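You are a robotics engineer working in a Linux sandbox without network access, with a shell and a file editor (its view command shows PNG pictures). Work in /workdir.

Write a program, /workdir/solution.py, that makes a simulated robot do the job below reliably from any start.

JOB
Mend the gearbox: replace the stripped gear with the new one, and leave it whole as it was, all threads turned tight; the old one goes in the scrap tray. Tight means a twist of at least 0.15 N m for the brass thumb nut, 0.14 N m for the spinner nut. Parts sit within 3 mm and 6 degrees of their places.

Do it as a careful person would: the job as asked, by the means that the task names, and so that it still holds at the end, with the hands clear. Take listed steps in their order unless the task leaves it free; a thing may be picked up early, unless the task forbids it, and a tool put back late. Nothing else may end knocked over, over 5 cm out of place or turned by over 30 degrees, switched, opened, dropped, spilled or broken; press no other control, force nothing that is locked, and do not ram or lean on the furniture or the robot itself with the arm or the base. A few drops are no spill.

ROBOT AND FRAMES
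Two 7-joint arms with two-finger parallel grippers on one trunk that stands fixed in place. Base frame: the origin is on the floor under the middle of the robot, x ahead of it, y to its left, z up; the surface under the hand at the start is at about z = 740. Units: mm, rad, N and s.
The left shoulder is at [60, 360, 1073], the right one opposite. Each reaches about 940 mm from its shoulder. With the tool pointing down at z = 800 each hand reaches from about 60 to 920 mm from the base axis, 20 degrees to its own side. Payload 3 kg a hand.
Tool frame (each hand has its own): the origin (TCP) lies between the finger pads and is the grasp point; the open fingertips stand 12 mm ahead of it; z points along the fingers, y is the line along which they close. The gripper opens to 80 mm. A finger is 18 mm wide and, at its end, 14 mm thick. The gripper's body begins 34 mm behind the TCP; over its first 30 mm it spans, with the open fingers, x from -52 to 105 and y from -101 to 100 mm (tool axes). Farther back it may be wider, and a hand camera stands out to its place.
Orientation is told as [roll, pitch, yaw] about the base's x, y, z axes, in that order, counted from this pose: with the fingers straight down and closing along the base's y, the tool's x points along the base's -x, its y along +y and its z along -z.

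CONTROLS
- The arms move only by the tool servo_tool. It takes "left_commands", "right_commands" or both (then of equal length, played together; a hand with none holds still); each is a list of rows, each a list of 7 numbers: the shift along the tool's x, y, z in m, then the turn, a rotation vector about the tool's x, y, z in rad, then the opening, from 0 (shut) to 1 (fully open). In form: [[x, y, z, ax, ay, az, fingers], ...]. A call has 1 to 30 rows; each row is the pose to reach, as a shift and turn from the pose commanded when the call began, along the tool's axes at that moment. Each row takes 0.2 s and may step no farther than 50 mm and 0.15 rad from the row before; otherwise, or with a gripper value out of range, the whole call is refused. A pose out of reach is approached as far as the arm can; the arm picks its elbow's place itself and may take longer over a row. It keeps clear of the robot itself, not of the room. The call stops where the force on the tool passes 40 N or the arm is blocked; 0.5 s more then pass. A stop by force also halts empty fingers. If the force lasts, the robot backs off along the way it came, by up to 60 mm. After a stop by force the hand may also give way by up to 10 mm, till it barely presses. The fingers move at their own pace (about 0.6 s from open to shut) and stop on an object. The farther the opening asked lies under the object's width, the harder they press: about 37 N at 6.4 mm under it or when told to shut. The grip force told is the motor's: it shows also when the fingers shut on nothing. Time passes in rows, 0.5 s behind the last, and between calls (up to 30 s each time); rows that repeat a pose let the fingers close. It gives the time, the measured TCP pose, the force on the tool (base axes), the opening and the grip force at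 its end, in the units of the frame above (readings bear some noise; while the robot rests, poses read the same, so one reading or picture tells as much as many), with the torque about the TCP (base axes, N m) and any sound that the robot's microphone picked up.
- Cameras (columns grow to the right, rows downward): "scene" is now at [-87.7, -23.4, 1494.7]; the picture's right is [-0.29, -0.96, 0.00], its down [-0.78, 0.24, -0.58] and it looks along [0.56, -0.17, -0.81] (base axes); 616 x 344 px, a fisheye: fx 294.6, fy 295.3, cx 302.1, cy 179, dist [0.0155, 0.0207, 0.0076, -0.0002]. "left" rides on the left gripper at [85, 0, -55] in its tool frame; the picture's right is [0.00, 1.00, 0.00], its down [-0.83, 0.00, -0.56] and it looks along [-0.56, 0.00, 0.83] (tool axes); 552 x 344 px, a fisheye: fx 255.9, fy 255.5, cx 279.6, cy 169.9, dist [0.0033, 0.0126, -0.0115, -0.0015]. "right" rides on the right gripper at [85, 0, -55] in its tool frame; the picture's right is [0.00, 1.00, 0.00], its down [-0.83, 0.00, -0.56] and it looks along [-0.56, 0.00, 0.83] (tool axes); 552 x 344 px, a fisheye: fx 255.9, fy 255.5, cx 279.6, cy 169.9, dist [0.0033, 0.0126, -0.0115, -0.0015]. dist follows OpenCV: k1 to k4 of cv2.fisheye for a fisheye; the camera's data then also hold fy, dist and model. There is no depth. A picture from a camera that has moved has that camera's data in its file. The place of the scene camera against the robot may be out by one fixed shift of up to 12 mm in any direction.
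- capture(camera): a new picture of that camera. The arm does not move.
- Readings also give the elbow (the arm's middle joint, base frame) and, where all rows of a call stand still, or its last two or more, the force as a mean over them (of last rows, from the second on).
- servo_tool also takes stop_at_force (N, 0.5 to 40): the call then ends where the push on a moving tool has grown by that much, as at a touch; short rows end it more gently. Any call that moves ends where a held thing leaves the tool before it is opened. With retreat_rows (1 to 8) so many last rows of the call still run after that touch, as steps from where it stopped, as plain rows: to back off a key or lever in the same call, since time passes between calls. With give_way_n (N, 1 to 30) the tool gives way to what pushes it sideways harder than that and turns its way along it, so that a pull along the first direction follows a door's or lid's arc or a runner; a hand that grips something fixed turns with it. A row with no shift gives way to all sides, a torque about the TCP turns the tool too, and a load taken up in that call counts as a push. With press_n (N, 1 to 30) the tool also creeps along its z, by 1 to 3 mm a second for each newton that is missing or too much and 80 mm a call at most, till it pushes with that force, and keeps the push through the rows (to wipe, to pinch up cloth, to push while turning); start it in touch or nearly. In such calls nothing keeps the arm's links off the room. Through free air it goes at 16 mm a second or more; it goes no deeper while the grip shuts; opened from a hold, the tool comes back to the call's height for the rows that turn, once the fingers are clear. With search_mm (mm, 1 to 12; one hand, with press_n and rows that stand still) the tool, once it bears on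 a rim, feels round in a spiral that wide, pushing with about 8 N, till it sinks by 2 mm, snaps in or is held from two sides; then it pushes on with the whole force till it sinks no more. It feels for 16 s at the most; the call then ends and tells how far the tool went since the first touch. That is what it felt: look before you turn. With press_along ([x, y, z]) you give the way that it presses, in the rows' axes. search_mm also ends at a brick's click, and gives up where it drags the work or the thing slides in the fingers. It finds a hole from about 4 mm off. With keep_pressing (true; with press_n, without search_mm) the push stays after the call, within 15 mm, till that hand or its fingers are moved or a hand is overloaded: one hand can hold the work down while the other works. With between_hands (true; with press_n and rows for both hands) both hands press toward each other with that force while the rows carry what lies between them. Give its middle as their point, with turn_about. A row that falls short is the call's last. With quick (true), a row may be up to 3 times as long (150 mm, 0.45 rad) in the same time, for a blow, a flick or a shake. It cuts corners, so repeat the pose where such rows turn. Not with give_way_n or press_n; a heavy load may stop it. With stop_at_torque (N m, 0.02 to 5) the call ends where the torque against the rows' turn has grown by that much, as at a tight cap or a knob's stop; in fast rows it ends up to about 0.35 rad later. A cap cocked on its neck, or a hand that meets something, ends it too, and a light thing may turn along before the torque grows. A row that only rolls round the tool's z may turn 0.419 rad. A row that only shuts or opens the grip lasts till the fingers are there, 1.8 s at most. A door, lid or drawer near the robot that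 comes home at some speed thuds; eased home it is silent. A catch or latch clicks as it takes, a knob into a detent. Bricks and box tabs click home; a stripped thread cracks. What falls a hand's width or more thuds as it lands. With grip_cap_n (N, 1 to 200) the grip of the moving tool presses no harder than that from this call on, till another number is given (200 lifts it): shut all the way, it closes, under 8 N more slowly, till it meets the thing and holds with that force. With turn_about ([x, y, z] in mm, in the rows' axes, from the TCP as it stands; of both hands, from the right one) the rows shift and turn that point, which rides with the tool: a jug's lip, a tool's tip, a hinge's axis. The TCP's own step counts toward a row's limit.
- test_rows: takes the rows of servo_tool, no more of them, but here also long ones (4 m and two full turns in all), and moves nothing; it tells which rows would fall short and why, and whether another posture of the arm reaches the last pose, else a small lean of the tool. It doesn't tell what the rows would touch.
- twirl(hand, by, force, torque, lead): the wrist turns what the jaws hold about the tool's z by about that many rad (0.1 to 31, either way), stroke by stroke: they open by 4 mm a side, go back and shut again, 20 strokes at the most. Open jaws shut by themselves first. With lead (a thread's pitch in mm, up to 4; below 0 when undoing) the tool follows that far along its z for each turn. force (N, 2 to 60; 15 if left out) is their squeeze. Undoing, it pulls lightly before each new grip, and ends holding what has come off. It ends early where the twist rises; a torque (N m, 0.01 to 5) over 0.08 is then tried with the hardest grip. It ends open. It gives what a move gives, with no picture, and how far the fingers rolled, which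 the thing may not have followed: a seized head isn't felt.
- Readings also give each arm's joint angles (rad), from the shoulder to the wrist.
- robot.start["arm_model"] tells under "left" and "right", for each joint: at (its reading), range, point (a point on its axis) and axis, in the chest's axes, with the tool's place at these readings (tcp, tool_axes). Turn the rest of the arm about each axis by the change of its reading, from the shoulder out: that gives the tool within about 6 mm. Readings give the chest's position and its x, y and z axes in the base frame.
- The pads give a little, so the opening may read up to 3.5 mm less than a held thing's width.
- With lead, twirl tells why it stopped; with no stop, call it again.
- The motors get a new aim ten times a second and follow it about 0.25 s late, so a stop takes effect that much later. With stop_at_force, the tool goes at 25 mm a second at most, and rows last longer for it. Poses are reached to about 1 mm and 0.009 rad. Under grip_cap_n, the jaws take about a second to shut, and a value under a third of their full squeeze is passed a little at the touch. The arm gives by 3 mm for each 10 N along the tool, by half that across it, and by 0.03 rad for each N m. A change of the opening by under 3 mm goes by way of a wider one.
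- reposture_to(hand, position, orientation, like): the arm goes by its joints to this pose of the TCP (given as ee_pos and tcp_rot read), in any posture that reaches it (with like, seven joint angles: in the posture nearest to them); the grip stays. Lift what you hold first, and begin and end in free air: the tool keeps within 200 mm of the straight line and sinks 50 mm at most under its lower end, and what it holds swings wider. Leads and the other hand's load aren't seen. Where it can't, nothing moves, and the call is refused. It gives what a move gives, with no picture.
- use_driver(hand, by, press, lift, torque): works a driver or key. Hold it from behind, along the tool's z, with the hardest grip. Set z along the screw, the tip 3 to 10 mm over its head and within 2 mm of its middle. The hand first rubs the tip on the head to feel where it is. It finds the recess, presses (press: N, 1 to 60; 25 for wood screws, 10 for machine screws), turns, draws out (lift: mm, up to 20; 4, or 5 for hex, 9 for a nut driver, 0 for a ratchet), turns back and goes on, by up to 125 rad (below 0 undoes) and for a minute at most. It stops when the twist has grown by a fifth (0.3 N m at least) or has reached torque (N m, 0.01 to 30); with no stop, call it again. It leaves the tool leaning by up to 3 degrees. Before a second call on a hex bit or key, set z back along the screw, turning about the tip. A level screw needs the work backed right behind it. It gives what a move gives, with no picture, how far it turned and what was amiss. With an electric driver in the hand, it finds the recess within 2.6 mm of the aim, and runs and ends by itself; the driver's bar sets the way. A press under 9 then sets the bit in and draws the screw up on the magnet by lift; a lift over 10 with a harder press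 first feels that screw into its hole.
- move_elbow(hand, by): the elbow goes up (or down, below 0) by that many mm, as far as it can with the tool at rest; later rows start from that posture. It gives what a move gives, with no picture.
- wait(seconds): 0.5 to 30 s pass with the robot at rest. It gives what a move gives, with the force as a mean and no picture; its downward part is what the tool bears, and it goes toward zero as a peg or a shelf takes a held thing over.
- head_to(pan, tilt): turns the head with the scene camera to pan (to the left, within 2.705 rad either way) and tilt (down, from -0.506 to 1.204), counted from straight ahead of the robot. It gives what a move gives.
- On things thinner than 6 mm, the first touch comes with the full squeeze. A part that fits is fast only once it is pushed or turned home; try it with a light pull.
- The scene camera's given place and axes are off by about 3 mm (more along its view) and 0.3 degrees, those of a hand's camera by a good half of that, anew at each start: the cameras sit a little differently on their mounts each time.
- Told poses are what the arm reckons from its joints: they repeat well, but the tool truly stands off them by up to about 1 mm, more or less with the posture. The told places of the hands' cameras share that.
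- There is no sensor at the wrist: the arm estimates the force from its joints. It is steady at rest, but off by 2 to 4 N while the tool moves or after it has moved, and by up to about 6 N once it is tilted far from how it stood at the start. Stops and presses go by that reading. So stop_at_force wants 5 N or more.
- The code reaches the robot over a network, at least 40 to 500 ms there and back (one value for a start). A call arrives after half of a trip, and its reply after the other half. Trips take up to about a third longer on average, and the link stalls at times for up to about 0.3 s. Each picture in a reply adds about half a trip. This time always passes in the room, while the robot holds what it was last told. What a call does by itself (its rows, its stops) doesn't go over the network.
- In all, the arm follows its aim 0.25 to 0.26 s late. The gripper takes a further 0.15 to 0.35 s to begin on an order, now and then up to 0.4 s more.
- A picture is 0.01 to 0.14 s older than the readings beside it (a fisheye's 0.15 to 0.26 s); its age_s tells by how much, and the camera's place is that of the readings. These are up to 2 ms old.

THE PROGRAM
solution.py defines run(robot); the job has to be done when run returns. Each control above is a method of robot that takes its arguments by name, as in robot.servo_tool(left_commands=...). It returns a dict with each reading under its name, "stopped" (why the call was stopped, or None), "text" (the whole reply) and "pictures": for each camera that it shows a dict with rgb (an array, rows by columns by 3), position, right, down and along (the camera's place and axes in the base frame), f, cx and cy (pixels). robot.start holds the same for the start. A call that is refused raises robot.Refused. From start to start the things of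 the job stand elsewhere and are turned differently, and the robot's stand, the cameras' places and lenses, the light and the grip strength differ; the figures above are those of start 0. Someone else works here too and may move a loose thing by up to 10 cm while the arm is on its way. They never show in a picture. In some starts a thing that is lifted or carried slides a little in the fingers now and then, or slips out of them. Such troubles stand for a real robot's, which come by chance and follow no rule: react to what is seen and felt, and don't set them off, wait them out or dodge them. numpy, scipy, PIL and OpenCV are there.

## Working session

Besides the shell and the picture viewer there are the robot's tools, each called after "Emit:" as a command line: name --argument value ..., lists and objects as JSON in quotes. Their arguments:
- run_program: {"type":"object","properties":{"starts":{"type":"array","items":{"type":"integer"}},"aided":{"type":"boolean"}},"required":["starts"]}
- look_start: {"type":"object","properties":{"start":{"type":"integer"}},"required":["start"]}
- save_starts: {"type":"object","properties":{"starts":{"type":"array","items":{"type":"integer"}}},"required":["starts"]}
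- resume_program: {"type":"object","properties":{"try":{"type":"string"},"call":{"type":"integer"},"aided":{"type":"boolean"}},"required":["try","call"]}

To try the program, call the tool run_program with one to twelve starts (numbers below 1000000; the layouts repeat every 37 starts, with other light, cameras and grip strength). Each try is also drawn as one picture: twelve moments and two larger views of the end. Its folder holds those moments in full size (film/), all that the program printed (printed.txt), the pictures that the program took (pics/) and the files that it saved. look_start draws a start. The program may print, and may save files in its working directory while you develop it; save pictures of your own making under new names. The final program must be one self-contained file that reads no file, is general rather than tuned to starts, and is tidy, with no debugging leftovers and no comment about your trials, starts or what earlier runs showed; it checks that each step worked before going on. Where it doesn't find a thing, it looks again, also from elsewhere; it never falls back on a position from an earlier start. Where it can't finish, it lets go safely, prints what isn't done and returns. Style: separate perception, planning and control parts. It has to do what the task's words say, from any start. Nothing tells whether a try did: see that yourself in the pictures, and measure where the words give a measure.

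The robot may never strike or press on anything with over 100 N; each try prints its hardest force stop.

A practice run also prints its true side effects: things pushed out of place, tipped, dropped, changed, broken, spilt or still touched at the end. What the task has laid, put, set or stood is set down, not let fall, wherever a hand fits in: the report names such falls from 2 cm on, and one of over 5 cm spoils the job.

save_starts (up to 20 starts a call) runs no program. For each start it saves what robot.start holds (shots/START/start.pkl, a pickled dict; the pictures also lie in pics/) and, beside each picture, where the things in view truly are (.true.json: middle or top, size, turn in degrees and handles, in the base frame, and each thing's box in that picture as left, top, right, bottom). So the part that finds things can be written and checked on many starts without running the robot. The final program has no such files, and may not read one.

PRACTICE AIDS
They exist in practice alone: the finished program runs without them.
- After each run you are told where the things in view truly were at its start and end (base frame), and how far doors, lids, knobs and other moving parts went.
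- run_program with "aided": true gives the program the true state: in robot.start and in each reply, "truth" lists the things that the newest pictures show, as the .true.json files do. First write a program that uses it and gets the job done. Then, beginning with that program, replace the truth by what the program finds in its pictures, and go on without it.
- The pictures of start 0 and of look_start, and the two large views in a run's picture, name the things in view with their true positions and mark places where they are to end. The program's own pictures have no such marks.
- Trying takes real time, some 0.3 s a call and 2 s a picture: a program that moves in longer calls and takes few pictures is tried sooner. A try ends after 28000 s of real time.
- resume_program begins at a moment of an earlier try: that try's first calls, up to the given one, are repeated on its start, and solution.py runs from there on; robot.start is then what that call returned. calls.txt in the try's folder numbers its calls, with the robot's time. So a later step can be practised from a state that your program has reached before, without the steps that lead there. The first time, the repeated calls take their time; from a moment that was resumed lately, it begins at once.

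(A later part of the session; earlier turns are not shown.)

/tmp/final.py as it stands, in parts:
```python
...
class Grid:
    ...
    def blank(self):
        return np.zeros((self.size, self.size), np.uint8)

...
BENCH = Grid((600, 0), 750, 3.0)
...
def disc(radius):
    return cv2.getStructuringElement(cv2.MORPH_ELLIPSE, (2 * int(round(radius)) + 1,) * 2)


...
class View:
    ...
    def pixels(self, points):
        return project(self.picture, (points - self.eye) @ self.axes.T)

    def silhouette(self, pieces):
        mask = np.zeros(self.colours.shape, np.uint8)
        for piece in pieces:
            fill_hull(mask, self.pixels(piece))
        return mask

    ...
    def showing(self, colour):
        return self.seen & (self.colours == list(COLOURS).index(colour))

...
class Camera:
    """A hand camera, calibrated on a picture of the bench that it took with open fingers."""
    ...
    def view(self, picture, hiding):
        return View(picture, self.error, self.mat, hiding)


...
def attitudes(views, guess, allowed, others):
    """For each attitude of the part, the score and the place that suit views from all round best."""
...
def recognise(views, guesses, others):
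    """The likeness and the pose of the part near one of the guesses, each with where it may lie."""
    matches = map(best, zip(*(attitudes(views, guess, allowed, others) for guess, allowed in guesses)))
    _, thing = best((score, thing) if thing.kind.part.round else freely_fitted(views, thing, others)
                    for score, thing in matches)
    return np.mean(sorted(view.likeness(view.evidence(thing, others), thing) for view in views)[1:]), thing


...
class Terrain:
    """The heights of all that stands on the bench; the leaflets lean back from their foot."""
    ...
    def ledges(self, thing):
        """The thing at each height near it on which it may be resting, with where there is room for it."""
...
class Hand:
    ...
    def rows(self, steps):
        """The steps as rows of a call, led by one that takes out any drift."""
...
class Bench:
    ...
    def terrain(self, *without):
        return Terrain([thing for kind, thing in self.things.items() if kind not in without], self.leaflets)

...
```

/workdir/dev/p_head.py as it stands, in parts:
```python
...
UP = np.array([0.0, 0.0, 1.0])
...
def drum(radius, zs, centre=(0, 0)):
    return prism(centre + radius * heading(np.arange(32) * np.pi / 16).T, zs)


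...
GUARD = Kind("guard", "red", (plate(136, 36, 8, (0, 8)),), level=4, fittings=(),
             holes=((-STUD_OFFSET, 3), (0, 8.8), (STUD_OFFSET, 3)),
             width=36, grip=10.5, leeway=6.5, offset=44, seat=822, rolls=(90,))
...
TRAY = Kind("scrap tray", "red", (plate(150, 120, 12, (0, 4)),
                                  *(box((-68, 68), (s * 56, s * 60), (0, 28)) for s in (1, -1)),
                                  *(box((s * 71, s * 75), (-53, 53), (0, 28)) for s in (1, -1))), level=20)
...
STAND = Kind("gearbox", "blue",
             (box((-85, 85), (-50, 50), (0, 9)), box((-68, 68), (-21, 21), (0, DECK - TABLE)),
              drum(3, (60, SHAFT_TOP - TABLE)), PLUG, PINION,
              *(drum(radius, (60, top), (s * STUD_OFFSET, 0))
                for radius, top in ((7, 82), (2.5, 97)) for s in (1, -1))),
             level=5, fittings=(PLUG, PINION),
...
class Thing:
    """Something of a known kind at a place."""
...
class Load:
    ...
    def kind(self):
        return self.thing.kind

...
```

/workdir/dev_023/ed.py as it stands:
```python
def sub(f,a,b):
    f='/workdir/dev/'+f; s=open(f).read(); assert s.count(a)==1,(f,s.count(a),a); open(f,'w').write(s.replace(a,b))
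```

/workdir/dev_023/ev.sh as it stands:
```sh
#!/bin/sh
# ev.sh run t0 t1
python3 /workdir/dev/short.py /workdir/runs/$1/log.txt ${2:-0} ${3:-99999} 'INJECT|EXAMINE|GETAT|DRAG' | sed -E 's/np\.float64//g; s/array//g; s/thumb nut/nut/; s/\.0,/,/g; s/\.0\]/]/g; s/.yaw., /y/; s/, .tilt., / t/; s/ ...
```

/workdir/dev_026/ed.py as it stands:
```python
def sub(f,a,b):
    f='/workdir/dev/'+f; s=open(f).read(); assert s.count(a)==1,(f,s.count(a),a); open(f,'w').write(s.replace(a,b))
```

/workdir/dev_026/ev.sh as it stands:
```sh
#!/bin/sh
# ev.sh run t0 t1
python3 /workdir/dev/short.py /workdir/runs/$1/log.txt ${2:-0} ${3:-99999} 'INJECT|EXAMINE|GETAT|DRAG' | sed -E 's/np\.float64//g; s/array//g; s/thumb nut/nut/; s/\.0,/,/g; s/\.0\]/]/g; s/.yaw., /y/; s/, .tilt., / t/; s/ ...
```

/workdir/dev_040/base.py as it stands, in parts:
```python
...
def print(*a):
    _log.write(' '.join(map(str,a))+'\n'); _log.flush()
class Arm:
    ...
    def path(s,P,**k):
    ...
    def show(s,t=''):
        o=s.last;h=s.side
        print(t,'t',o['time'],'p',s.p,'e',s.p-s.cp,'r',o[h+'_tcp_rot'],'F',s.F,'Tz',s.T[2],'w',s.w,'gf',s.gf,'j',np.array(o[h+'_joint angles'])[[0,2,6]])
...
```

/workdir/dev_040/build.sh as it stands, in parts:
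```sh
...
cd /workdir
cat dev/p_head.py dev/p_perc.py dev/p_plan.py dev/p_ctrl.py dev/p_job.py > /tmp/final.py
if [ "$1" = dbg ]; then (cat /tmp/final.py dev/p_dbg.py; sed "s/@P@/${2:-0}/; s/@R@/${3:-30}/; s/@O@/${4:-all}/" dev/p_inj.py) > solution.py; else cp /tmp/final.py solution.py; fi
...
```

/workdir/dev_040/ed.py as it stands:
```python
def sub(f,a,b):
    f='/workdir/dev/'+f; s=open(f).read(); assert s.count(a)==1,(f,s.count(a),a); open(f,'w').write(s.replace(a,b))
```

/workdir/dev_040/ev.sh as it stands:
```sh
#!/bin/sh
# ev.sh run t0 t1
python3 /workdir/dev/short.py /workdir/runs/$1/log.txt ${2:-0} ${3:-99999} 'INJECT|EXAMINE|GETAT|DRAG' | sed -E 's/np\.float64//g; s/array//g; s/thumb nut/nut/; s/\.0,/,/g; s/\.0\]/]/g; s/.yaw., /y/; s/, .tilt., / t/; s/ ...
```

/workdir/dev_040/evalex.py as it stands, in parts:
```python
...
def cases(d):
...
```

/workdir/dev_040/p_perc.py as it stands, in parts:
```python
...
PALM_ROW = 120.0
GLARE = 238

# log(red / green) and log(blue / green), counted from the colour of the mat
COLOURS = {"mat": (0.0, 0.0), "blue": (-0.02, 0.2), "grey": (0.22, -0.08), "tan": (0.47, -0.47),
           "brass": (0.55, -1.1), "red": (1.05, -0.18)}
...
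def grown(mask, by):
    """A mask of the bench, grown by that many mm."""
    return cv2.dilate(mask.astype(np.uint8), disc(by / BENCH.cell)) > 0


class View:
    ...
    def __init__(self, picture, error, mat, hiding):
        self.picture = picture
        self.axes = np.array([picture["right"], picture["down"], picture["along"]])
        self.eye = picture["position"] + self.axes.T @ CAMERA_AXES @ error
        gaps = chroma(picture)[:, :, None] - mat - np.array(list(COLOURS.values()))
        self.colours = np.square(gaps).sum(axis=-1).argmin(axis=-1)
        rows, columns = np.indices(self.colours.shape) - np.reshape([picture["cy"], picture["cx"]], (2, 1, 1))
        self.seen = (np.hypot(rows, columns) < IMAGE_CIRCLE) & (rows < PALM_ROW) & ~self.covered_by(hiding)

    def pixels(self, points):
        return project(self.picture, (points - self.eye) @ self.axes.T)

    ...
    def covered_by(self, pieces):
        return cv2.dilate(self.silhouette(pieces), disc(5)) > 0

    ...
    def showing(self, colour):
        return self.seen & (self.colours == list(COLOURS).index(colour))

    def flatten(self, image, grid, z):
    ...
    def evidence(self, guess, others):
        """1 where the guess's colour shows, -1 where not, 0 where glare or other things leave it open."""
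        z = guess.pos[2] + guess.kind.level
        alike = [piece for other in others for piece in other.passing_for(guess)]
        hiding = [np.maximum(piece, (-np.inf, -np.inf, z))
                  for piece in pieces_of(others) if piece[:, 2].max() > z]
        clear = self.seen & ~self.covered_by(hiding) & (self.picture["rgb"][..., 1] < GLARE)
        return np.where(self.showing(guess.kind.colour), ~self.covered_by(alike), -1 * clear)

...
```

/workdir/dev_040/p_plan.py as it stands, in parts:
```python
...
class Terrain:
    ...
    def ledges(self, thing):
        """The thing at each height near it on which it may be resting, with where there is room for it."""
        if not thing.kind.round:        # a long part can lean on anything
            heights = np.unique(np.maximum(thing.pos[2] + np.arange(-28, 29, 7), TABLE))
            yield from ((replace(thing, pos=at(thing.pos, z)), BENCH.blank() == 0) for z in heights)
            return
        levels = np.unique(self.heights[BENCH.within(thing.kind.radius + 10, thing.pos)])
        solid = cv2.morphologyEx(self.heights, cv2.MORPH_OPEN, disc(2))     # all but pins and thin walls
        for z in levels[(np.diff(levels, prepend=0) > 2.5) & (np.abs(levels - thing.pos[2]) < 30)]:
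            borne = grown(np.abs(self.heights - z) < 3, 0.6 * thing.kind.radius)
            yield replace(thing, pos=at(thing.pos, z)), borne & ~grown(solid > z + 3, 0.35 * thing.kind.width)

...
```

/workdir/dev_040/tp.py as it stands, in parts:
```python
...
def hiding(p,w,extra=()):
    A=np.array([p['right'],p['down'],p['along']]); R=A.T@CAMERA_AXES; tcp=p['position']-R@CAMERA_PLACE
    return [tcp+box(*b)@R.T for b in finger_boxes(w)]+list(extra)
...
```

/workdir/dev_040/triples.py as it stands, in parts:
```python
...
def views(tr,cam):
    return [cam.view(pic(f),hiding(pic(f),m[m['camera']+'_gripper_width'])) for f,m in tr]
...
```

```bash
cd /workdir && cat dev/evalex.py; nproc; for d in runs/03[5-9]_* runs/04[01]_*; do [ -f $d/log.txt ] && echo -n "$d:$(grep -c EXAMINE $d/log.txt) "; done
```

```text
# evalex.py runs... : redo every logged EXAMINE offline and compare with the truth
import sys,re,os; sys.path.insert(0,'/workdir/dev')
from triples import *
KEY={'first':NUTS[0],'second':NUTS[1],'spinner':SPINNER,'new':NEW_GEAR,'stripped':OLD_GEAR,'guard':GUARD,'propeller':PROPELLER}
TN={'new gear':NEW_GEAR,'gear guard':GUARD,'slow flyer propeller':PROPELLER,'brass thumb nut':NUTS[0],'spinner nut':SPINNER,'stripped gear':OLD_GEAR,'scrap tray':TRAY,'drive parts board':BOARD}
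LEAN=lambda t:np.degrees(t.kind.lean+t.kind.roll+abs(t.slope))
def world(d):
    M=[json.loads(l) for l in open(d+'/meta.jsonl')]
    g=next(t for m in M for t in m.get('truth',[]) if t['name']=='gear guard')
    stand=Thing(STAND,at(g['centre'],TABLE),QUARTER+wrap(np.radians(g['yaw'])-QUARTER,np.pi))
    return M,stand
def things_at(M,time):
    seen={}
    for m in M:
        if m['time']>time: break
        T=[t for t in m.get('truth',[]) if t['name'] in TN and 'centre' in t]
        for n in {t['name'] for t in T}:
            L=[t for t in T if t['name']==n]
            if n!='brass thumb nut' or len(L)==2 or n not in seen: seen[n]=L
            else:
                old=sorted(seen[n],key=lambda t:distance(t['centre'],L[0]['centre']))[1:]; seen[n]=L+old
    return [t for L in seen.values() for t in L]
def as_thing(t):
    k=TN[t['name']]; return Thing(k,np.array(t['centre'],float)-UP*(k.height/2),np.radians(t['yaw']+90*(k is BOARD)))
def centre(th):
    A=np.vstack(th.kind.part.pieces); A=np.c_[A,np.ones(len(A))]; return np.array([0,0,th.kind.part.height/2,1])@np.linalg.lstsq(A,np.vstack(th.pieces),rcond=None)[0]
def cases(d):
    M,stand=world(d)
    E=[l for l in open(d+'/log.txt') if ' EXAMINE ' in l]
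    for i,(l,(tr,cam,pts)) in enumerate(zip(E,triples(d))):
        part=KEY[l.split()[2]]; g=np.array(re.search(r'\[([^\]]*)\]',l).group(1).split(),float)
        T=things_at(M,tr[2][1]['time']); name=[n for n,k in TN.items() if k is (NUTS[0] if part in NUTS else part)][0]
        me=min([t for t in T if t['name']==name],key=lambda t:distance(t['centre'],g))
        rest=[stand]+[as_thing(t) for t in T if t is not me]
        yield i,l,part,g,me,rest,tr,cam
if __name__=='__main__':
  for d in sys.argv[1:]:
    for i,l,part,g,me,rest,tr,cam in cases(d):
        real=distance(me['centre'],g)<30
        if part.round and os.environ.get('LONG'): continue
        if part is PROPELLER or part is GUARD: yaw=np.radians(me['yaw']+4)
        else: yaw=0
        guess=Thing(part,g,yaw); terrain=Terrain(rest,BENCH.blank())
        others=[t for t in rest if t.kind.width or t.kind is STAND or (t.kind,part)==(TRAY,GUARD)]
        V=views(tr,cam); table=(BENCH.points(0)[...,0]>520)&(BENCH.points(0)[...,0]<895)
        for v in V: v.confine(table)
        t0=time.time(); lk,th=recognise(V,[*terrain.ledges(guess)] or [(guess,table)],others)
        c=centre(th)
        was=re.search(r'\] (True|False)',l).group(1); wl=re.search(r'lean (\d+)',l)
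        bad=(real and (lk<FAIR_LIKENESS or distance(c,me['centre'])>5 or abs(LEAN(th)-me['tilt'])>15)) or (not real and lk>=FAIR_LIKENESS)
        print('BAD ' if bad else 'ok  ',d[5:],i,part.name,'real' if real else 'false','was',was,wl and wl.group(1),'| lk %.2f lean %.0f'%(lk,LEAN(th)),'err',(c-me['centre']).round(1),'dyaw %.0f'%np.degrees(wrap(th.yaw-np.radians(me['yaw']),np.pi)),'| true',me['centre'],me['tilt'],'%.0fs'%(time.time()-t0),flush=True)
2
runs/035_start116:7 runs/035_start148:6 runs/035_start150:3 runs/035_start152:5 runs/035_start154:5 runs/035_start156:34 runs/035_start158:4 runs/035_start161:8 runs/035_start164:7 runs/035_start169:8 runs/035_start173:8 runs/035_start94:13 runs/041_start185:13 runs/041_start187:0 runs/041_start193:3 runs/041_start194:0 runs/041_start197:1 runs/041_start198:2 runs/041_start201:2 runs/041_start202:0 runs/041_start206:0 runs/041_start208:0 runs/041_start210:0 runs/041_start211:0 
```

```bash
cd /workdir && for d in runs/03[0-4]_*; do [ -f $d/log.txt ] && echo -n "$d:$(grep -c EXAMINE $d/log.txt) "; done; echo; (timeout 550 python3 dev/evalex.py runs/035_start1[1-5]* > /tmp/ex_a1.txt 2>&1 &  timeout 550 python3 dev/evalex.py runs/035_start1[6-9]* runs/035_start94 runs/041_start{185,193,197,198,201} > /tmp/ex_a2.txt 2>&1; wait); cat /tmp/ex_a?.txt | grep -c ^ok; grep -h -v ^ok /tmp/ex_a?.txt | cut -c1-190
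```

```text
119
BAD  035_start116 1 stripped gear real was True 119 | lk 0.60 lean 119 err [-10.9   8.3  -9.9] dyaw -82 | true [617.0, -30.0, 776.0] 56 1s
BAD  035_start116 2 stripped gear real was True 119 | lk 0.61 lean 119 err [-10.    8.6  -9.9] dyaw -82 | true [617.0, -30.0, 776.0] 56 1s
BAD  035_start156 3 second thumb nut real was True 90 | lk 0.86 lean 90 err [0.2 0.1 0.5] dyaw 87 | true [689.0, 134.0, 751.0] 156 1s
BAD  035_start161 0 guard real was True 0 | lk 0.96 lean 0 err [-1.6  0.   0.8] dyaw -0 | true [768.0, 349.0, 759.0] 20 2s
BAD  035_start161 5 propeller real was True 0 | lk 0.88 lean 1 err [-2.9  9.5 -9.2] dyaw 0 | true [719.0, 335.0, 754.0] 0 2s
BAD  035_start161 6 propeller real was True 0 | lk 0.89 lean 1 err [-2.7  7.6 -8.1] dyaw 1 | true [719.0, 335.0, 754.0] 0 1s
BAD  035_start161 7 propeller real was True 0 | lk 0.89 lean 0 err [-2.2  6.6 -7.8] dyaw 2 | true [719.0, 335.0, 754.0] 0 1s
BAD  041_start185 0 second thumb nut real was True 90 | lk 0.83 lean 90 err [ 1.8 -1.3  4.5] dyaw -78 | true [670.0, 77.0, 747.0] 0 1s
BAD  041_start185 4 second thumb nut real was True 90 | lk 0.85 lean 90 err [-1.3 -1.9  4.5] dyaw 86 | true [685.0, 70.0, 747.0] 0 1s
BAD  041_start185 10 second thumb nut real was True 90 | lk 0.80 lean 90 err [-0.9 -0.5  5.5] dyaw 6 | true [707.0, 61.0, 755.0] 0 1s
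```

```bash
cd /workdir && sh dev/ev.sh 041_start185; cat runs/041_start185/printed.txt; cat > /tmp/v.py <<'E'
import sys; sys.path.insert(0,'/workdir/dev'); sys.argv=sys.argv[:1]+sys.argv[1:]
from evalex import *
d=sys.argv[1]; idx=list(map(int,sys.argv[2:])); rows=[]
for i,l,part,g,me,rest,tr,cam in cases(d):
    if i not in idx: continue
    guess=Thing(part,g,np.radians(me['yaw']+4) if not part.round else 0); terrain=Terrain(rest,BENCH.blank())
    others=[t for t in rest if t.kind.width or t.kind is STAND or (t.kind,part)==(TRAY,GUARD)]
    V=views(tr,cam)
    G=[*terrain.ledges(guess)]
    for gs,al in G:
        if part.round: print(i,gs.pos[2],[(round(np.degrees(t.kind.lean)),round(float(s))) for s,t in attitudes(V,gs,al,others)])
    lk,th=recognise(V,G,others); row=[]
    for v in V:
        im=show(v,[th]); c=np.round(v.pixels(th.pos+5*UP)).astype(int); h=50 if part.radius<20 else 120
        x=np.clip(c[0],h,552-h); y=np.clip(c[1],h,344-h)
        row+= [cv2.resize(a,(270,270),interpolation=cv2.INTER_CUBIC) for a in (im[y-h:y+h,x-h:x+h],im[y-h:y+h,552+x-h:552+x+h])]
    rows.append(np.hstack(row))
cv2.imwrite('/tmp/v.png',np.vstack(rows))
E
python3 /tmp/v.py runs/041_start185 0 4 10
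```

```text
359.8 EXAMINE second nut [664.5 78.6 747. ] True [669.3 75.0 740. ] yaw 195 lean 90 slope 0 astray TRUE ([670, 77, 747], y93 t0)
359.8 GETAT second nut [669.3 75.0 740. ] lean 90 side 1 pitch -25 turn 180
421.6 EXAMINE second nut [622.6 -10.4 747. ] True [625.6 -11.6 740. ] yaw 193 lean 90 slope 0 astray TRUE ([628, -10, 752], y-74 t90)
421.6 GETAT second nut [625.6 -11.6 740. ] lean 90 side 1 pitch -35 turn 180
484.5 EXAMINE second nut [617.5 -13.5 747. ] True [619.3 -14.1 740. ] yaw 16 lean 0 slope 0 TRUE ([620, -13, 747], y93 t0)
484.5 GETAT second nut [619.3 -14.1 740. ] lean 0 side 1 pitch 0 turn 0
567.9 GETAT new gear [607.2 87.4 740. ] lean 0 side 1 pitch 0 turn 0
605.6 GETAT guard [747.2 391.2 757. ] lean 0 side 1 pitch 0 turn 0
640.6 GETAT first nut [627.0 427.0 749. ] lean 0 side 1 pitch 0 turn 0
682.1 EXAMINE first nut [628.1 425.4 747. ] True [628.7 424.8 749. ] yaw 36 lean 0 slope 0 TRUE ([629, 425, 756], y41 t0)
682.1 GETAT first nut [628.7 424.8 749. ] lean 0 side 1 pitch 0 turn 0
812.8 GETAT second nut [623.4 304.5 749. ] lean 0 side 1 pitch 0 turn 0
865.6 EXAMINE second nut [683.1 68.6 747. ] True [686.1 68.6 740. ] yaw 372 lean 90 slope 0 astray TRUE ([685, 70, 747], y-74 t0)
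865.6 GETAT second nut [686.1 68.6 740. ] lean 90 side 1 pitch 30 turn 180
926.0 EXAMINE second nut [635.6 190.9 747. ] True [638.6 190.3 740. ] yaw 412 lean 0 slope 0 TRUE ([639, 191, 747], y-34 t0)
926.0 GETAT second nut [638.6 190.3 740. ] lean 0 side 1 pitch 0 turn 0
984.7 EXAMINE second nut [669.1 61.0 747. ] True [669.7 62.2 740. ] yaw 550 lean 180 slope 0 astray TRUE ([670, 64, 747], y73 t180)
984.7 GETAT second nut [669.7 62.2 740. ] lean 180 side 1 pitch 52 turn 0
1044.2 EXAMINE second nut [635.0 60.5 747. ] True [641.6 57.5 740. ] yaw 687 lean 90 slope 0 astray TRUE ([639, 60, 752], y-118 t90)
1044.2 GETAT second nut [641.6 57.5 740. ] lean 90 side -1 pitch 10 turn 180
1115.7 EXAMINE second nut [632.8 54.6 747. ] True [634.0 53.4 740. ] yaw 669 lean 52 slope 0 astray TRUE ([633, 56, 750], y-129 t50)
1115.7 GETAT second nut [634.0 53.4 740. ] lean 52 side -1 pitch 30 turn 180
1184.3 EXAMINE second nut [628.3 61.7 747. ] True [628.9 61.1 740. ] yaw 666 lean 0 slope 0 TRUE ([630, 62, 747], y-124 t0)
1184.3 GETAT second nut [628.9 61.1 740. ] lean 0 side 1 pitch 0 turn 0
1241.8 EXAMINE second nut [706.0 60.1 747. ] True [703.6 60.1 749. ] yaw 909 lean 90 slope 0 astray TRUE ([707, 61, 755], y3 t0)
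1241.8 GETAT second nut [703.6 60.1 749. ] lean 90 side 1 pitch -35 turn 180
1300.0 EXAMINE second nut [650.7 44.8 747. ] True [653.1 44.2 740. ] yaw 945 lean 90 slope 0 astray TRUE ([656, 47, 752], y131 t90)
1300.0 GETAT second nut [653.1 44.2 740. ] lean 90 side 1 pitch -35 turn 180
1363.3 EXAMINE second nut [632.6 64.1 747. ] True [634.4 62.9 740. ] yaw 762 lean 0 slope 0 TRUE ([634, 64, 747], y-95 t0)
1363.3 GETAT second nut [634.4 62.9 740. ] lean 0 side 1 pitch 0 turn 0
1391.7 GETAT second nut [627.5 60.4 740. ] lean 0 side 1 pitch 0 turn 0
1519.2 GETAT propeller [691.6 364.8 749. ] lean 0 side 1 pitch 0 turn 0
1553.3 GETAT spinner nut [623.3 364.5 749. ] lean 0 side 1 pitch 0 turn 0
the second thumb nut has left the fingers; trying again
the fingers did not close on the second thumb nut; trying again
the first thumb nut has left the fingers; trying again
the second thumb nut has left the fingers; trying again
the fingers did not close on the second thumb nut; trying again
the second thumb nut has left the fingers; trying again
the fingers did not close on the second thumb nut; trying again
the second thumb nut has left the fingers; trying again
the fingers did not close on the second thumb nut; trying again
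The gearbox is mended and the stripped gear is in the scrap tray.
0 740.0 [(0, 1734), (52, 1765), (90, 1996), (180, 1431)]
4 740.0 [(0, 1499), (52, 1631), (90, 1811), (180, 1188)]
4 749.0 [(0, -327), (52, -96), (90, -93), (180, 133)]
10 740.0 [(0, -3979), (52, -3400), (90, -2998), (180, -4034)]
10 749.0 [(0, 1413), (52, 1612), (90, 1784), (180, 1521)]
```

View /tmp/v.png

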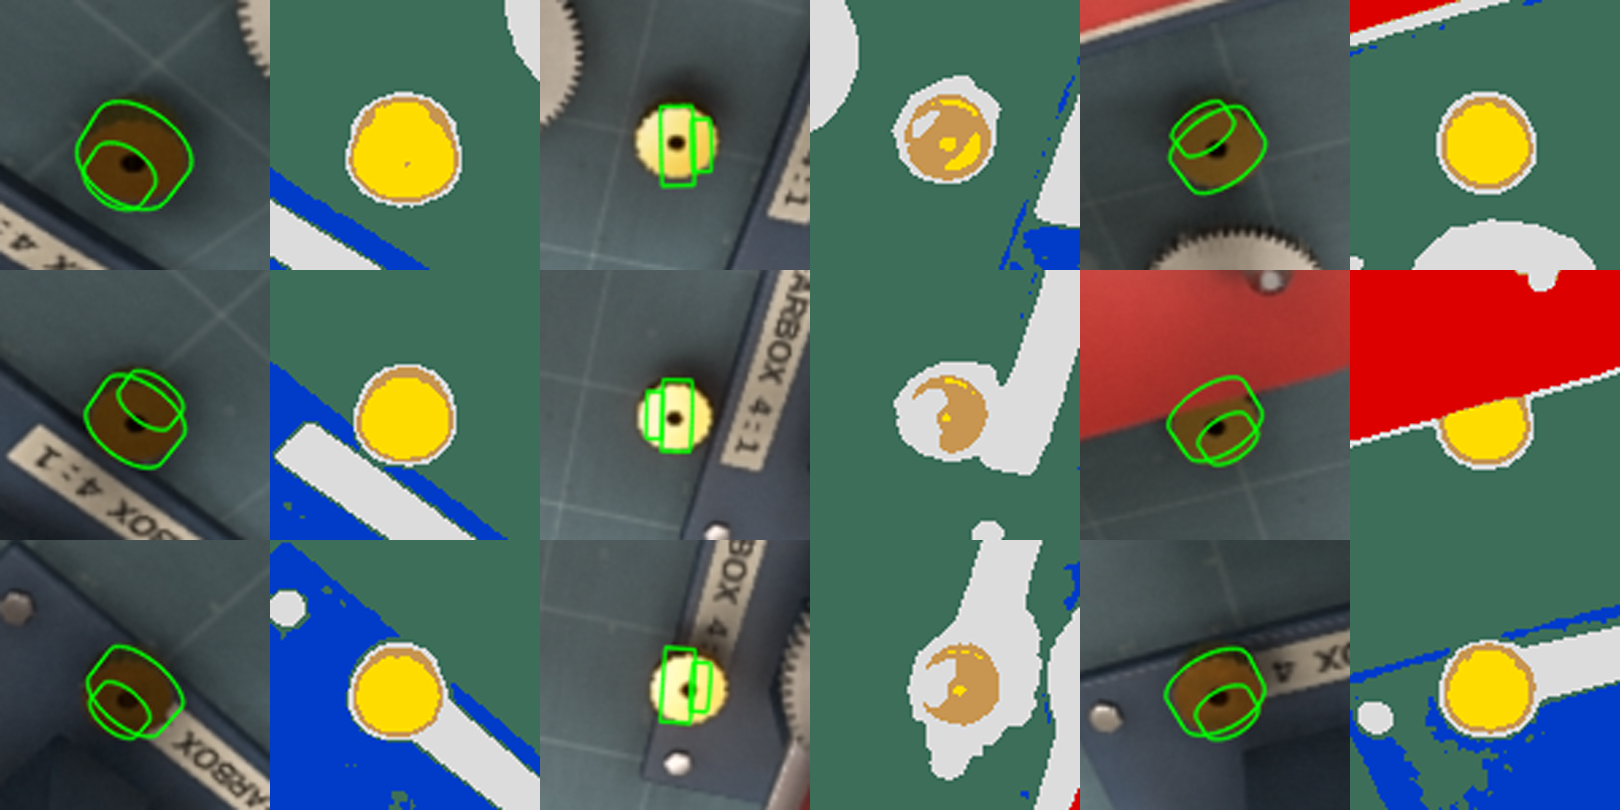

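```bash
cd /workdir && cat > /tmp/g.py <<'E'
import sys; sys.path.insert(0,'/workdir/dev')
from evalex import *
for i,l,part,g,me,rest,tr,cam in cases('runs/041_start185'):
    if i in (0,4,10):
        V=views(tr,cam); v=V[1]
        m=v.silhouette([np.array(me['centre'])+drum(8,(7,))])>0
        print(i,[np.percentile(v.picture['rgb'][m][:,k],[2,25,50,75,98]) for k in range(3)])
for d in sorted(glob.glob('runs/04[12]_*'))+sorted(glob.glob('runs/035_*')):
    fs=sorted(glob.glob(d+'/pics/*_left.png'))
    cam=Camera(pic(d+'/pics/002_left'),80) if os.path.exists(d+'/pics/002_left.png') else None
    if not cam: continue
    t=[];mt=[]
    for f in fs[::3]:
        p=pic(f); v=cam.view(p,hiding(p,80)); G=p['rgb'][...,1]
        s=cv2.erode(v.showing('tan').astype(np.uint8),disc(3))>0
        if s.sum()>8000: t.append(np.percentile(G[s],95))
        s=v.showing('mat'); mt.append(np.percentile(G[s],95))
    print(d,'board G95 med/max',np.median(t),np.max(t),'mat',np.median(mt),np.max(mt))
E
python3 /tmp/g.py
```

```text
0 [array([ 46.24, 244.  , 247.  , 248.  , 250.  ]), array([ 27.56, 206.  , 216.  , 227.  , 234.  ]), array([  0.,  87., 104., 132., 163.])]
4 [array([ 49., 254., 255., 255., 255.]), array([ 31.2, 237. , 243. , 246. , 248. ]), array([  0. , 144. , 166. , 190.5, 203.6])]
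10 [array([ 58.78, 254.  , 255.  , 255.  , 255.  ]), array([ 31.78, 236.  , 244.  , 249.  , 252.  ]), array([  0.  , 129.  , 151.5 , 178.  , 199.22])]
runs/041_start185 board G95 med/max 142.0 158.0 mat 132.0 146.0
runs/041_start187 board G95 med/max 154.0 160.0 mat 136.5 163.0
runs/041_start193 board G95 med/max 133.5 148.0 mat 126.0 152.0
runs/041_start194 board G95 med/max 95.0 101.0 mat 91.0 106.0
runs/041_start197 board G95 med/max 146.5 160.0 mat 147.0 165.0
runs/041_start198 board G95 med/max 127.0 134.0 mat 126.0 157.0
runs/041_start201 board G95 med/max 134.0 144.0 mat 134.0 151.0
runs/041_start202 board G95 med/max 127.0 137.0 mat 115.0 152.0
runs/041_start206 board G95 med/max 185.0 198.0 mat 159.0 183.0
runs/041_start208 board G95 med/max 181.0 191.0 mat 146.0 188.0
runs/041_start210 board G95 med/max 164.0 171.0 mat 134.0 161.0
runs/041_start211 board G95 med/max 115.0 116.0 mat 117.0 131.0
runs/042_start27 board G95 med/max 125.5 147.0 mat 117.0 130.0
runs/042_start28 board G95 med/max 127.0 131.0 mat 108.5 125.0
runs/042_start29 board G95 med/max 116.0 126.0 mat 114.0 129.0
runs/042_start30 board G95 med/max 132.5 153.0 mat 123.0 154.0
runs/042_start31 board G95 med/max 148.0 158.0 mat 135.5 159.0
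runs/042_start32 board G95 med/max 142.0 150.0 mat 123.0 144.0
runs/042_start33 board G95 med/max 144.0 169.0 mat 135.0 171.0
runs/042_start34 board G95 med/max 117.0 136.0 mat 112.0 130.0
runs/042_start35 board G95 med/max 145.5 155.0 mat 132.0 148.0
runs/042_start36 board G95 med/max 126.0 144.0 mat 107.0 141.0
runs/035_start116 board G95 med/max 130.5 145.0 mat 120.0 130.0
runs/035_start148 board G95 med/max 146.0 164.0 mat 130.0 149.0
runs/035_start150 board G95 med/max 133.0 149.0 mat 123.0 136.0
runs/035_start152 board G95 med/max 116.0 127.0 mat 113.5 126.0
runs/035_start154 board G95 med/max 121.0 129.0 mat 101.0 115.0
runs/035_start156 board G95 med/max 182.0 232.0 mat 180.5 203.0
runs/035_start158 board G95 med/max 142.5 151.0 mat 120.0 163.0
runs/035_start161 board G95 med/max 137.0 147.0 mat 119.0 139.0
runs/035_start164 board G95 med/max 141.0 167.0 mat 136.5 165.0
runs/035_start169 board G95 med/max 97.0 113.0 mat 95.0 111.0
runs/035_start173 board G95 med/max 109.0 134.0 mat 102.0 121.0
runs/035_start94 board G95 med/max 169.0 188.0 mat 157.0 176.0
```

```bash
cd /workdir && python3 - <<'E'
import sys; sys.path.insert(0,'/workdir/dev')
from ed import sub
sub('p_perc.py','GLARE = 238\n','GLARE_LEVELS = (180, 238)\n')
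sub('p_perc.py','''& (rows < PALM_ROW) & ~self.covered_by(hiding)
''','''& (rows < PALM_ROW) & ~self.covered_by(hiding)
        green = picture["rgb"][..., 1].astype(np.float32)
        self.glare = green >= np.clip(1.5 * cv2.blur(green, (101, 101)), *GLARE_LEVELS)
''')
sub('p_perc.py','''& (self.picture["rgb"][..., 1] < GLARE)''','''& ~self.glare''')
sub('p_plan.py','''~grown(solid > z + 3, 0.35 * thing.kind.width)''','''~grown(solid > z + 7, 0.35 * thing.kind.width)''')
E
python3 /tmp/r27c.py | tail -4
(timeout 550 python3 dev/evalex.py runs/035_start1[1-5]* > /tmp/ex_b1.txt 2>&1 &  timeout 550 python3 dev/evalex.py runs/035_start1[6-9]* runs/035_start94 runs/041_start{185,193,197,198,201} > /tmp/ex_b2.txt 2>&1; wait); cat /tmp/ex_b?.txt | grep -c ^ok; grep -h -v ^ok /tmp/ex_b?.txt | cut -c1-190; diff <(cat /tmp/ex_a?.txt | sed -E 's/ [0-9]+s$//; s/lk [0-9.]+//') <(cat /tmp/ex_b?.txt | sed -E 's/ [0-9]+s$//; s/lk [0-9.]+//') | grep '^[<>]' | sort -k3,4 -s | cut -c1-170 | head -70
```

```text
0.9873644411563873 [706.2 476.8 749. ] 0.0 0.0
0.9380347728729248 [731.  470.6 749. ] 330.0 90.0
(np.float64(1.5707963267948966), Hold(arm=Arm(side=1, shoulder=(60, 360, 1073)), pitch=np.float64(0.5235987755982988), centred=False, turn=0.0))
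Pose(pos=array([734.03, 468.85, 772.06]), yaw=-0.5235987755982983, pitch=np.float64(0.5235987755982988), roll=0.0)
119
BAD  035_start116 1 stripped gear real was True 119 | lk 0.60 lean 119 err [-10.9   8.3  -9.9] dyaw -82 | true [617.0, -30.0, 776.0] 56 1s
BAD  035_start116 2 stripped gear real was True 119 | lk 0.61 lean 119 err [-10.    8.6  -9.9] dyaw -82 | true [617.0, -30.0, 776.0] 56 1s
BAD  035_start156 3 second thumb nut real was True 90 | lk 0.86 lean 90 err [0.2 0.1 0.5] dyaw 87 | true [689.0, 134.0, 751.0] 156 1s
BAD  035_start161 0 guard real was True 0 | lk 0.96 lean 0 err [-1.6  0.   0.8] dyaw -0 | true [768.0, 349.0, 759.0] 20 2s
BAD  035_start161 5 propeller real was True 0 | lk 0.88 lean 1 err [-2.9  9.5 -9.2] dyaw 0 | true [719.0, 335.0, 754.0] 0 2s
BAD  035_start161 6 propeller real was True 0 | lk 0.89 lean 1 err [-2.7  7.6 -8.1] dyaw 1 | true [719.0, 335.0, 754.0] 0 2s
BAD  035_start161 7 propeller real was True 0 | lk 0.89 lean 0 err [-2.2  6.6 -7.8] dyaw 2 | true [719.0, 335.0, 754.0] 0 2s
BAD  041_start185 0 second thumb nut real was True 90 | lk 0.83 lean 90 err [ 1.3 -2.   4.5] dyaw 87 | true [670.0, 77.0, 747.0] 0 0s
BAD  041_start185 4 second thumb nut real was True 90 | lk 0.88 lean 90 err [-0.7 -1.4  4.5] dyaw 74 | true [685.0, 70.0, 747.0] 0 1s
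BAD  041_start185 10 second thumb nut real was True 90 | lk 0.80 lean 90 err [-0.3 -0.5  5.5] dyaw 6 | true [707.0, 61.0, 755.0] 0 1s
< ok   035_start156 12 spinner nut false was False None |  lean 32 err [ 102.9 -166.7    5.3] dyaw 83 | true [634.0, 144.0, 756.0] 0
> ok   035_start156 12 spinner nut false was False None |  lean 32 err [ 102.8 -167.8    1.3] dyaw 71 | true [634.0, 144.0, 756.0] 0
< ok   035_start156 16 spinner nut false was False None |  lean 32 err [ 68.4 -74.9  91.3] dyaw -4 | true [634.0, 144.0, 756.0] 0
> ok   035_start156 16 spinner nut false was False None |  lean 32 err [ 67.7 -76.9  91.3] dyaw -28 | true [634.0, 144.0, 756.0] 0
< ok   035_start156 20 spinner nut false was False None |  lean 32 err [ 101.4 -140.4    5.3] dyaw -67 | true [631.0, 119.0, 756.0] 0
> ok   035_start156 20 spinner nut false was False None |  lean 32 err [ 102.  -142.2    1.3] dyaw -67 | true [631.0, 119.0, 756.0] 0
< ok   035_start156 21 spinner nut false was False None |  lean 32 err [  90.8 -137.2    1.3] dyaw -61 | true [631.0, 119.0, 756.0] 0
> ok   035_start156 21 spinner nut false was False None |  lean 32 err [  93.4 -140.1    1.3] dyaw 71 | true [631.0, 119.0, 756.0] 0
< ok   035_start156 23 spinner nut false was False None |  lean 32 err [  75.5 -138.6    1.3] dyaw -67 | true [631.0, 120.0, 756.0] 0
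> ok   035_start156 23 spinner nut false was False None |  lean 32 err [  74.3 -142.7    1.3] dyaw -73 | true [631.0, 120.0, 756.0] 0
< ok   035_start156 24 spinner nut false was False None |  lean 32 err [  64.5 -141.4    5.3] dyaw -88 | true [631.0, 120.0, 756.0] 0
> ok   035_start156 24 spinner nut false was False None |  lean 32 err [  63.9 -143.3    1.3] dyaw -67 | true [631.0, 120.0, 756.0] 0
< ok   035_start156 27 spinner nut false was False None |  lean 32 err [ 107.7 -172.2    5.3] dyaw -2 | true [616.0, 150.0, 756.0] 0
> ok   035_start156 27 spinner nut false was False None |  lean 32 err [ 105.6 -173.5    1.3] dyaw -8 | true [616.0, 150.0, 756.0] 0
< ok   035_start156 28 spinner nut false was False None |  lean 32 err [  86.3 -169.7    1.3] dyaw 13 | true [616.0, 150.0, 756.0] 0
> ok   035_start156 28 spinner nut false was False None |  lean 32 err [  90.9 -173.2    1.3] dyaw -11 | true [616.0, 150.0, 756.0] 0
< ok   035_start156 7 spinner nut false was False None |  lean 32 err [  66.1 -163.8    1.3] dyaw -67 | true [634.0, 144.0, 756.0] 0
> ok   035_start156 7 spinner nut false was False None |  lean 32 err [  68.7 -166.7    1.3] dyaw 71 | true [634.0, 144.0, 756.0] 0
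< ok   035_start156 8 spinner nut false was False None |  lean 32 err [  66.3 -165.3    5.3] dyaw 86 | true [634.0, 144.0, 756.0] 0
> ok   035_start156 8 spinner nut false was False None |  lean 32 err [ 103.3 -168.1    1.3] dyaw 77 | true [634.0, 144.0, 756.0] 0
< BAD  041_start185 0 second thumb nut real was True 90 |  lean 90 err [ 1.8 -1.3  4.5] dyaw -78 | true [670.0, 77.0, 747.0] 0
> BAD  041_start185 0 second thumb nut real was True 90 |  lean 90 err [ 1.3 -2.   4.5] dyaw 87 | true [670.0, 77.0, 747.0] 0
< BAD  041_start185 10 second thumb nut real was True 90 |  lean 90 err [-0.9 -0.5  5.5] dyaw 6 | true [707.0, 61.0, 755.0] 0
> BAD  041_start185 10 second thumb nut real was True 90 |  lean 90 err [-0.3 -0.5  5.5] dyaw 6 | true [707.0, 61.0, 755.0] 0
< BAD  041_start185 4 second thumb nut real was True 90 |  lean 90 err [-1.3 -1.9  4.5] dyaw 86 | true [685.0, 70.0, 747.0] 0
> BAD  041_start185 4 second thumb nut real was True 90 |  lean 90 err [-0.7 -1.4  4.5] dyaw 74 | true [685.0, 70.0, 747.0] 0
```

```bash
cd /workdir && python3 - <<'E'
import sys; sys.path.insert(0,'/workdir/dev')
from ed import sub
sub('p_perc.py','''        self.glare = green >= np.clip(1.5 * cv2.blur(green, (101, 101)), *GLARE_LEVELS)
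''','''        self.glare = cv2.dilate(green, disc(3)) >= np.clip(1.5 * cv2.blur(green, (101, 101)), *GLARE_LEVELS)
''')
E
python3 /tmp/v.py runs/041_start185 0 4 10
```

```text
0 740.0 [(0, 2427), (52, 2333), (90, 2376), (180, 1978)]
4 740.0 [(0, 1963), (52, 1948), (90, 1992), (180, 1528)]
4 749.0 [(0, 134), (52, 364), (90, 372), (180, 566)]
10 740.0 [(0, -3841), (52, -3293), (90, -2865), (180, -3913)]
10 749.0 [(0, 1909), (52, 1977), (90, 1982), (180, 1889)]
```

View /tmp/v.png

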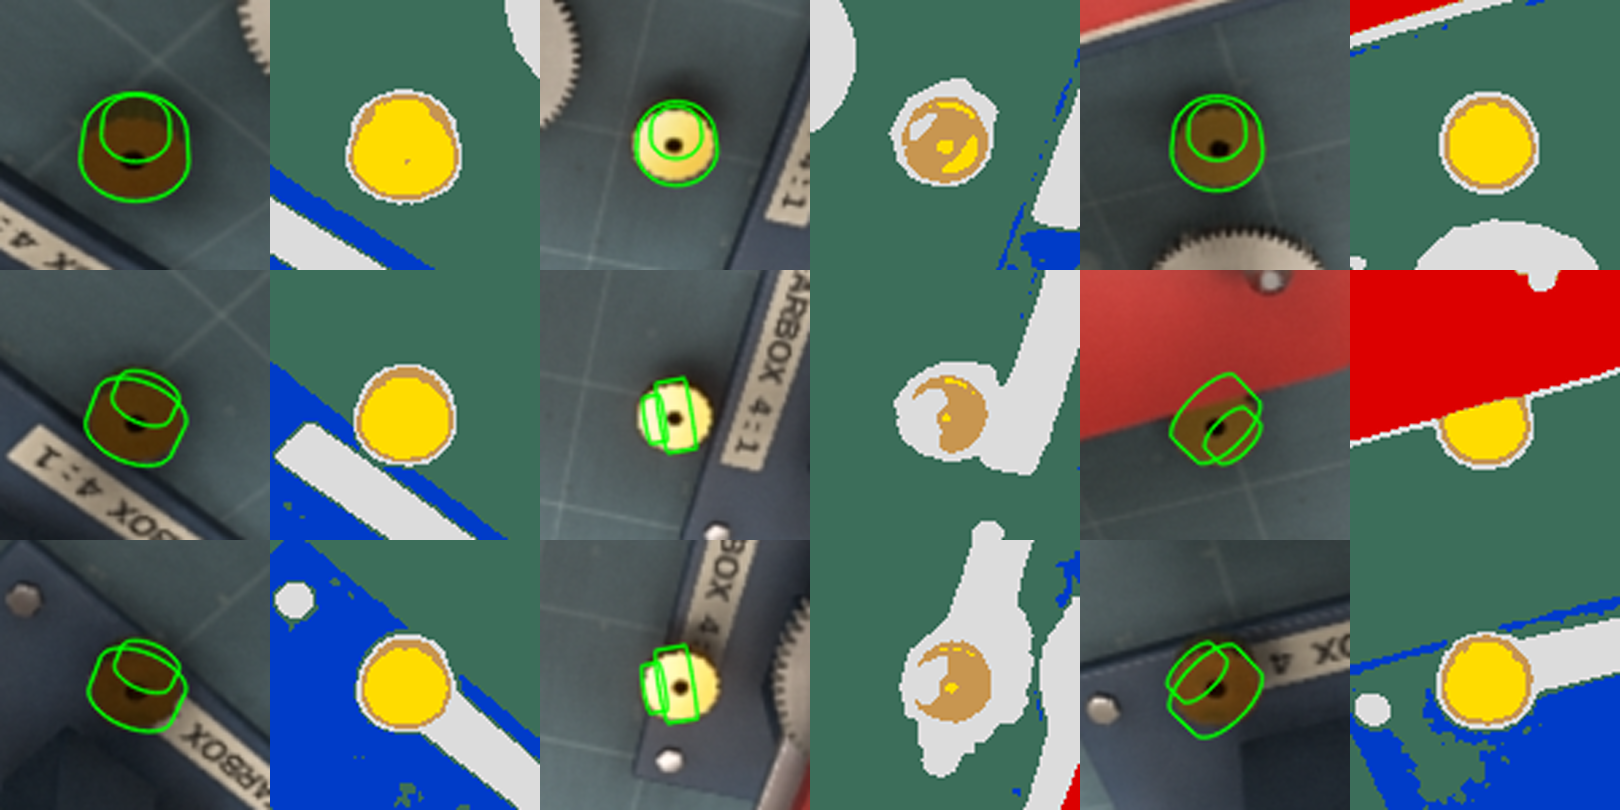

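```bash
cd /workdir && python3 - <<'E'
import sys; sys.path.insert(0,'/workdir/dev')
from ed import sub
sub('p_perc.py','''        green = picture["rgb"][..., 1].astype(np.float32)
        self.glare = cv2.dilate(green, disc(3)) >= np.clip(1.5 * cv2.blur(green, (101, 101)), *GLARE_LEVELS)
''','''        red, green, blue = cv2.split(picture["rgb"].astype(np.float32))
        self.glare = green >= np.clip(1.5 * cv2.blur(green, (101, 101)), *GLARE_LEVELS)
        self.yellow_glare = self.glare & (green > 0.83 * red) & (blue < 0.8 * green)
''')
sub('p_perc.py','''        return self.seen & (self.colours == list(COLOURS).index(colour))
''','''        """Where the colour is seen. Brass turns pale yellow where it mirrors a lamp."""
        showing = self.colours == list(COLOURS).index(colour)
        return self.seen & (showing | self.yellow_glare if colour == "brass" else showing)
''')
E
python3 /tmp/v.py runs/041_start185 0 4 10
(timeout 550 python3 dev/evalex.py runs/035_start1[1-5]* > /tmp/ex_b1.txt 2>&1 &  timeout 550 python3 dev/evalex.py runs/035_start1[6-9]* runs/035_start94 runs/041_start{185,193,197,198,201} > /tmp/ex_b2.txt 2>&1; wait); cat /tmp/ex_b?.txt | grep -c ^ok; grep -h -v ^ok /tmp/ex_b?.txt | cut -c1-190; cat dev/evalm.py | head -40; ls shots | wc -l
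```

```text
0 740.0 [(0, 3015), (52, 3051), (90, 2935), (180, 2590)]
4 740.0 [(0, 2579), (52, 2625), (90, 2645), (180, 2014)]
4 749.0 [(0, 573), (52, 761), (90, 764), (180, 1023)]
10 740.0 [(0, -3919), (52, -3353), (90, -2944), (180, -3986)]
10 749.0 [(0, 2634), (52, 2705), (90, 2663), (180, 2539)]
119
BAD  035_start116 1 stripped gear real was True 119 | lk 0.60 lean 119 err [-10.9   8.3  -9.9] dyaw -82 | true [617.0, -30.0, 776.0] 56 2s
BAD  035_start116 2 stripped gear real was True 119 | lk 0.61 lean 119 err [-10.    8.6  -9.9] dyaw -82 | true [617.0, -30.0, 776.0] 56 2s
BAD  035_start156 3 second thumb nut real was True 90 | lk 0.86 lean 90 err [0.2 0.1 0.5] dyaw 87 | true [689.0, 134.0, 751.0] 156 1s
BAD  035_start161 0 guard real was True 0 | lk 0.96 lean 0 err [-1.6  0.   0.8] dyaw -0 | true [768.0, 349.0, 759.0] 20 2s
BAD  035_start161 5 propeller real was True 0 | lk 0.88 lean 1 err [-2.9  9.5 -9.2] dyaw 0 | true [719.0, 335.0, 754.0] 0 2s
BAD  035_start161 6 propeller real was True 0 | lk 0.89 lean 1 err [-2.7  7.6 -8.1] dyaw 1 | true [719.0, 335.0, 754.0] 0 2s
BAD  035_start161 7 propeller real was True 0 | lk 0.89 lean 0 err [-2.2  6.6 -7.8] dyaw 2 | true [719.0, 335.0, 754.0] 0 2s
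BAD  041_start185 0 second thumb nut real was True 90 | lk 0.88 lean 52 err [-0.1 -1.   3.3] dyaw -39 | true [670.0, 77.0, 747.0] 0 1s
BAD  041_start185 4 second thumb nut real was True 90 | lk 0.90 lean 90 err [ 0.2 -0.7  4.5] dyaw -7 | true [685.0, 70.0, 747.0] 0 1s
BAD  041_start185 10 second thumb nut real was True 90 | lk 0.89 lean 52 err [-1.2 -0.8  4.3] dyaw -45 | true [707.0, 61.0, 755.0] 0 1s
import sys,glob,json; sys.path.insert(0,'/workdir/dev')
from triples import *
def pic(f):
    import PIL.Image
    p=json.load(open(f[:-4]+'.json')); p['rgb']=np.array(PIL.Image.open(f).convert('RGB'))
    for k in ('position','right','down','along'): p[k]=np.array(p[k],float)
    return p
def mview(f,m,cam):
    h=m['camera']; r=m[h+'_tcp_rot']; pose=Pose(np.array(m[h+'_ee_pos']),r[2],r[1],r[0])
    return cam.view(pic(f),[pose.to_base(box(*q)) for q in finger_boxes(m[h+'_gripper_width'])])
def setups(pats):
  for d in sorted(sum((glob.glob(p) for p in pats),[])):
    try: M=[json.loads(l) for l in open(d+'/meta.jsonl')]
    except Exception: continue
    F=[f for f in sorted(glob.glob(d+'/pics/*.png'),key=lambda f:int(f.split('/')[-1].split('_')[0])) if '/000' not in f]
    k=[i for i,m in enumerate(M) if 'measure_gearbox' in m['by']]
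    if not k: continue
    T=[t for m in M[:k[0]+1] for t in m.get('truth',[])]
    g=next(t for t in T if t['name']=='gear guard'); tr=[t for t in T if t['name']=='scrap tray' and 'centre' in t]
    cam=Camera(pic(F[0]),M[0]['left_gripper_width'])
    yield d,g,tr,cam,mview(F[0],M[0],cam),mview(F[k[0]],M[k[0]],cam)
if __name__=='__main__':
  for d,g,tr,cam,v0,v in setups(sys.argv[1:]):
    tray=[v0.find(Thing(TRAY,at((700,0),TABLE)),750)[1]]
    guess=Thing(GUARD,at(g['centre'],GUARD.seat)+(3,4,0),QUARTER+0.03)
    l0,a=v.find(guess,25); l1,b=v.find(guess,25,tray)
    stand=Thing(STAND,at(b.pos,TABLE),QUARTER+wrap(b.yaw-QUARTER,np.pi))
    N=[v.find(seated(n,stand),30) for n in NUTS]
    mid=(N[0][1].pos+N[1][1].pos)/2; sp=N[0][1].pos-N[1][1].pos
    e=lambda p:np.round(p[:2]-g['centre'][:2],1)
    print(d[5:].ljust(12),'plain %.2f'%l0,e(a.pos),'tray %.2f'%l1,e(b.pos),'%.1f'%np.degrees(wrap(b.yaw-QUARTER,np.pi)),'| nuts %.2f %.2f'%(N[0][0],N[1][0]),e(mid),'span %.1f yaw %.1f'%(np.linalg.norm(sp),np.degrees(wrap(np.arctan2(sp[1],sp[0])-QUARTER,np.pi))),flush=True)
27
```

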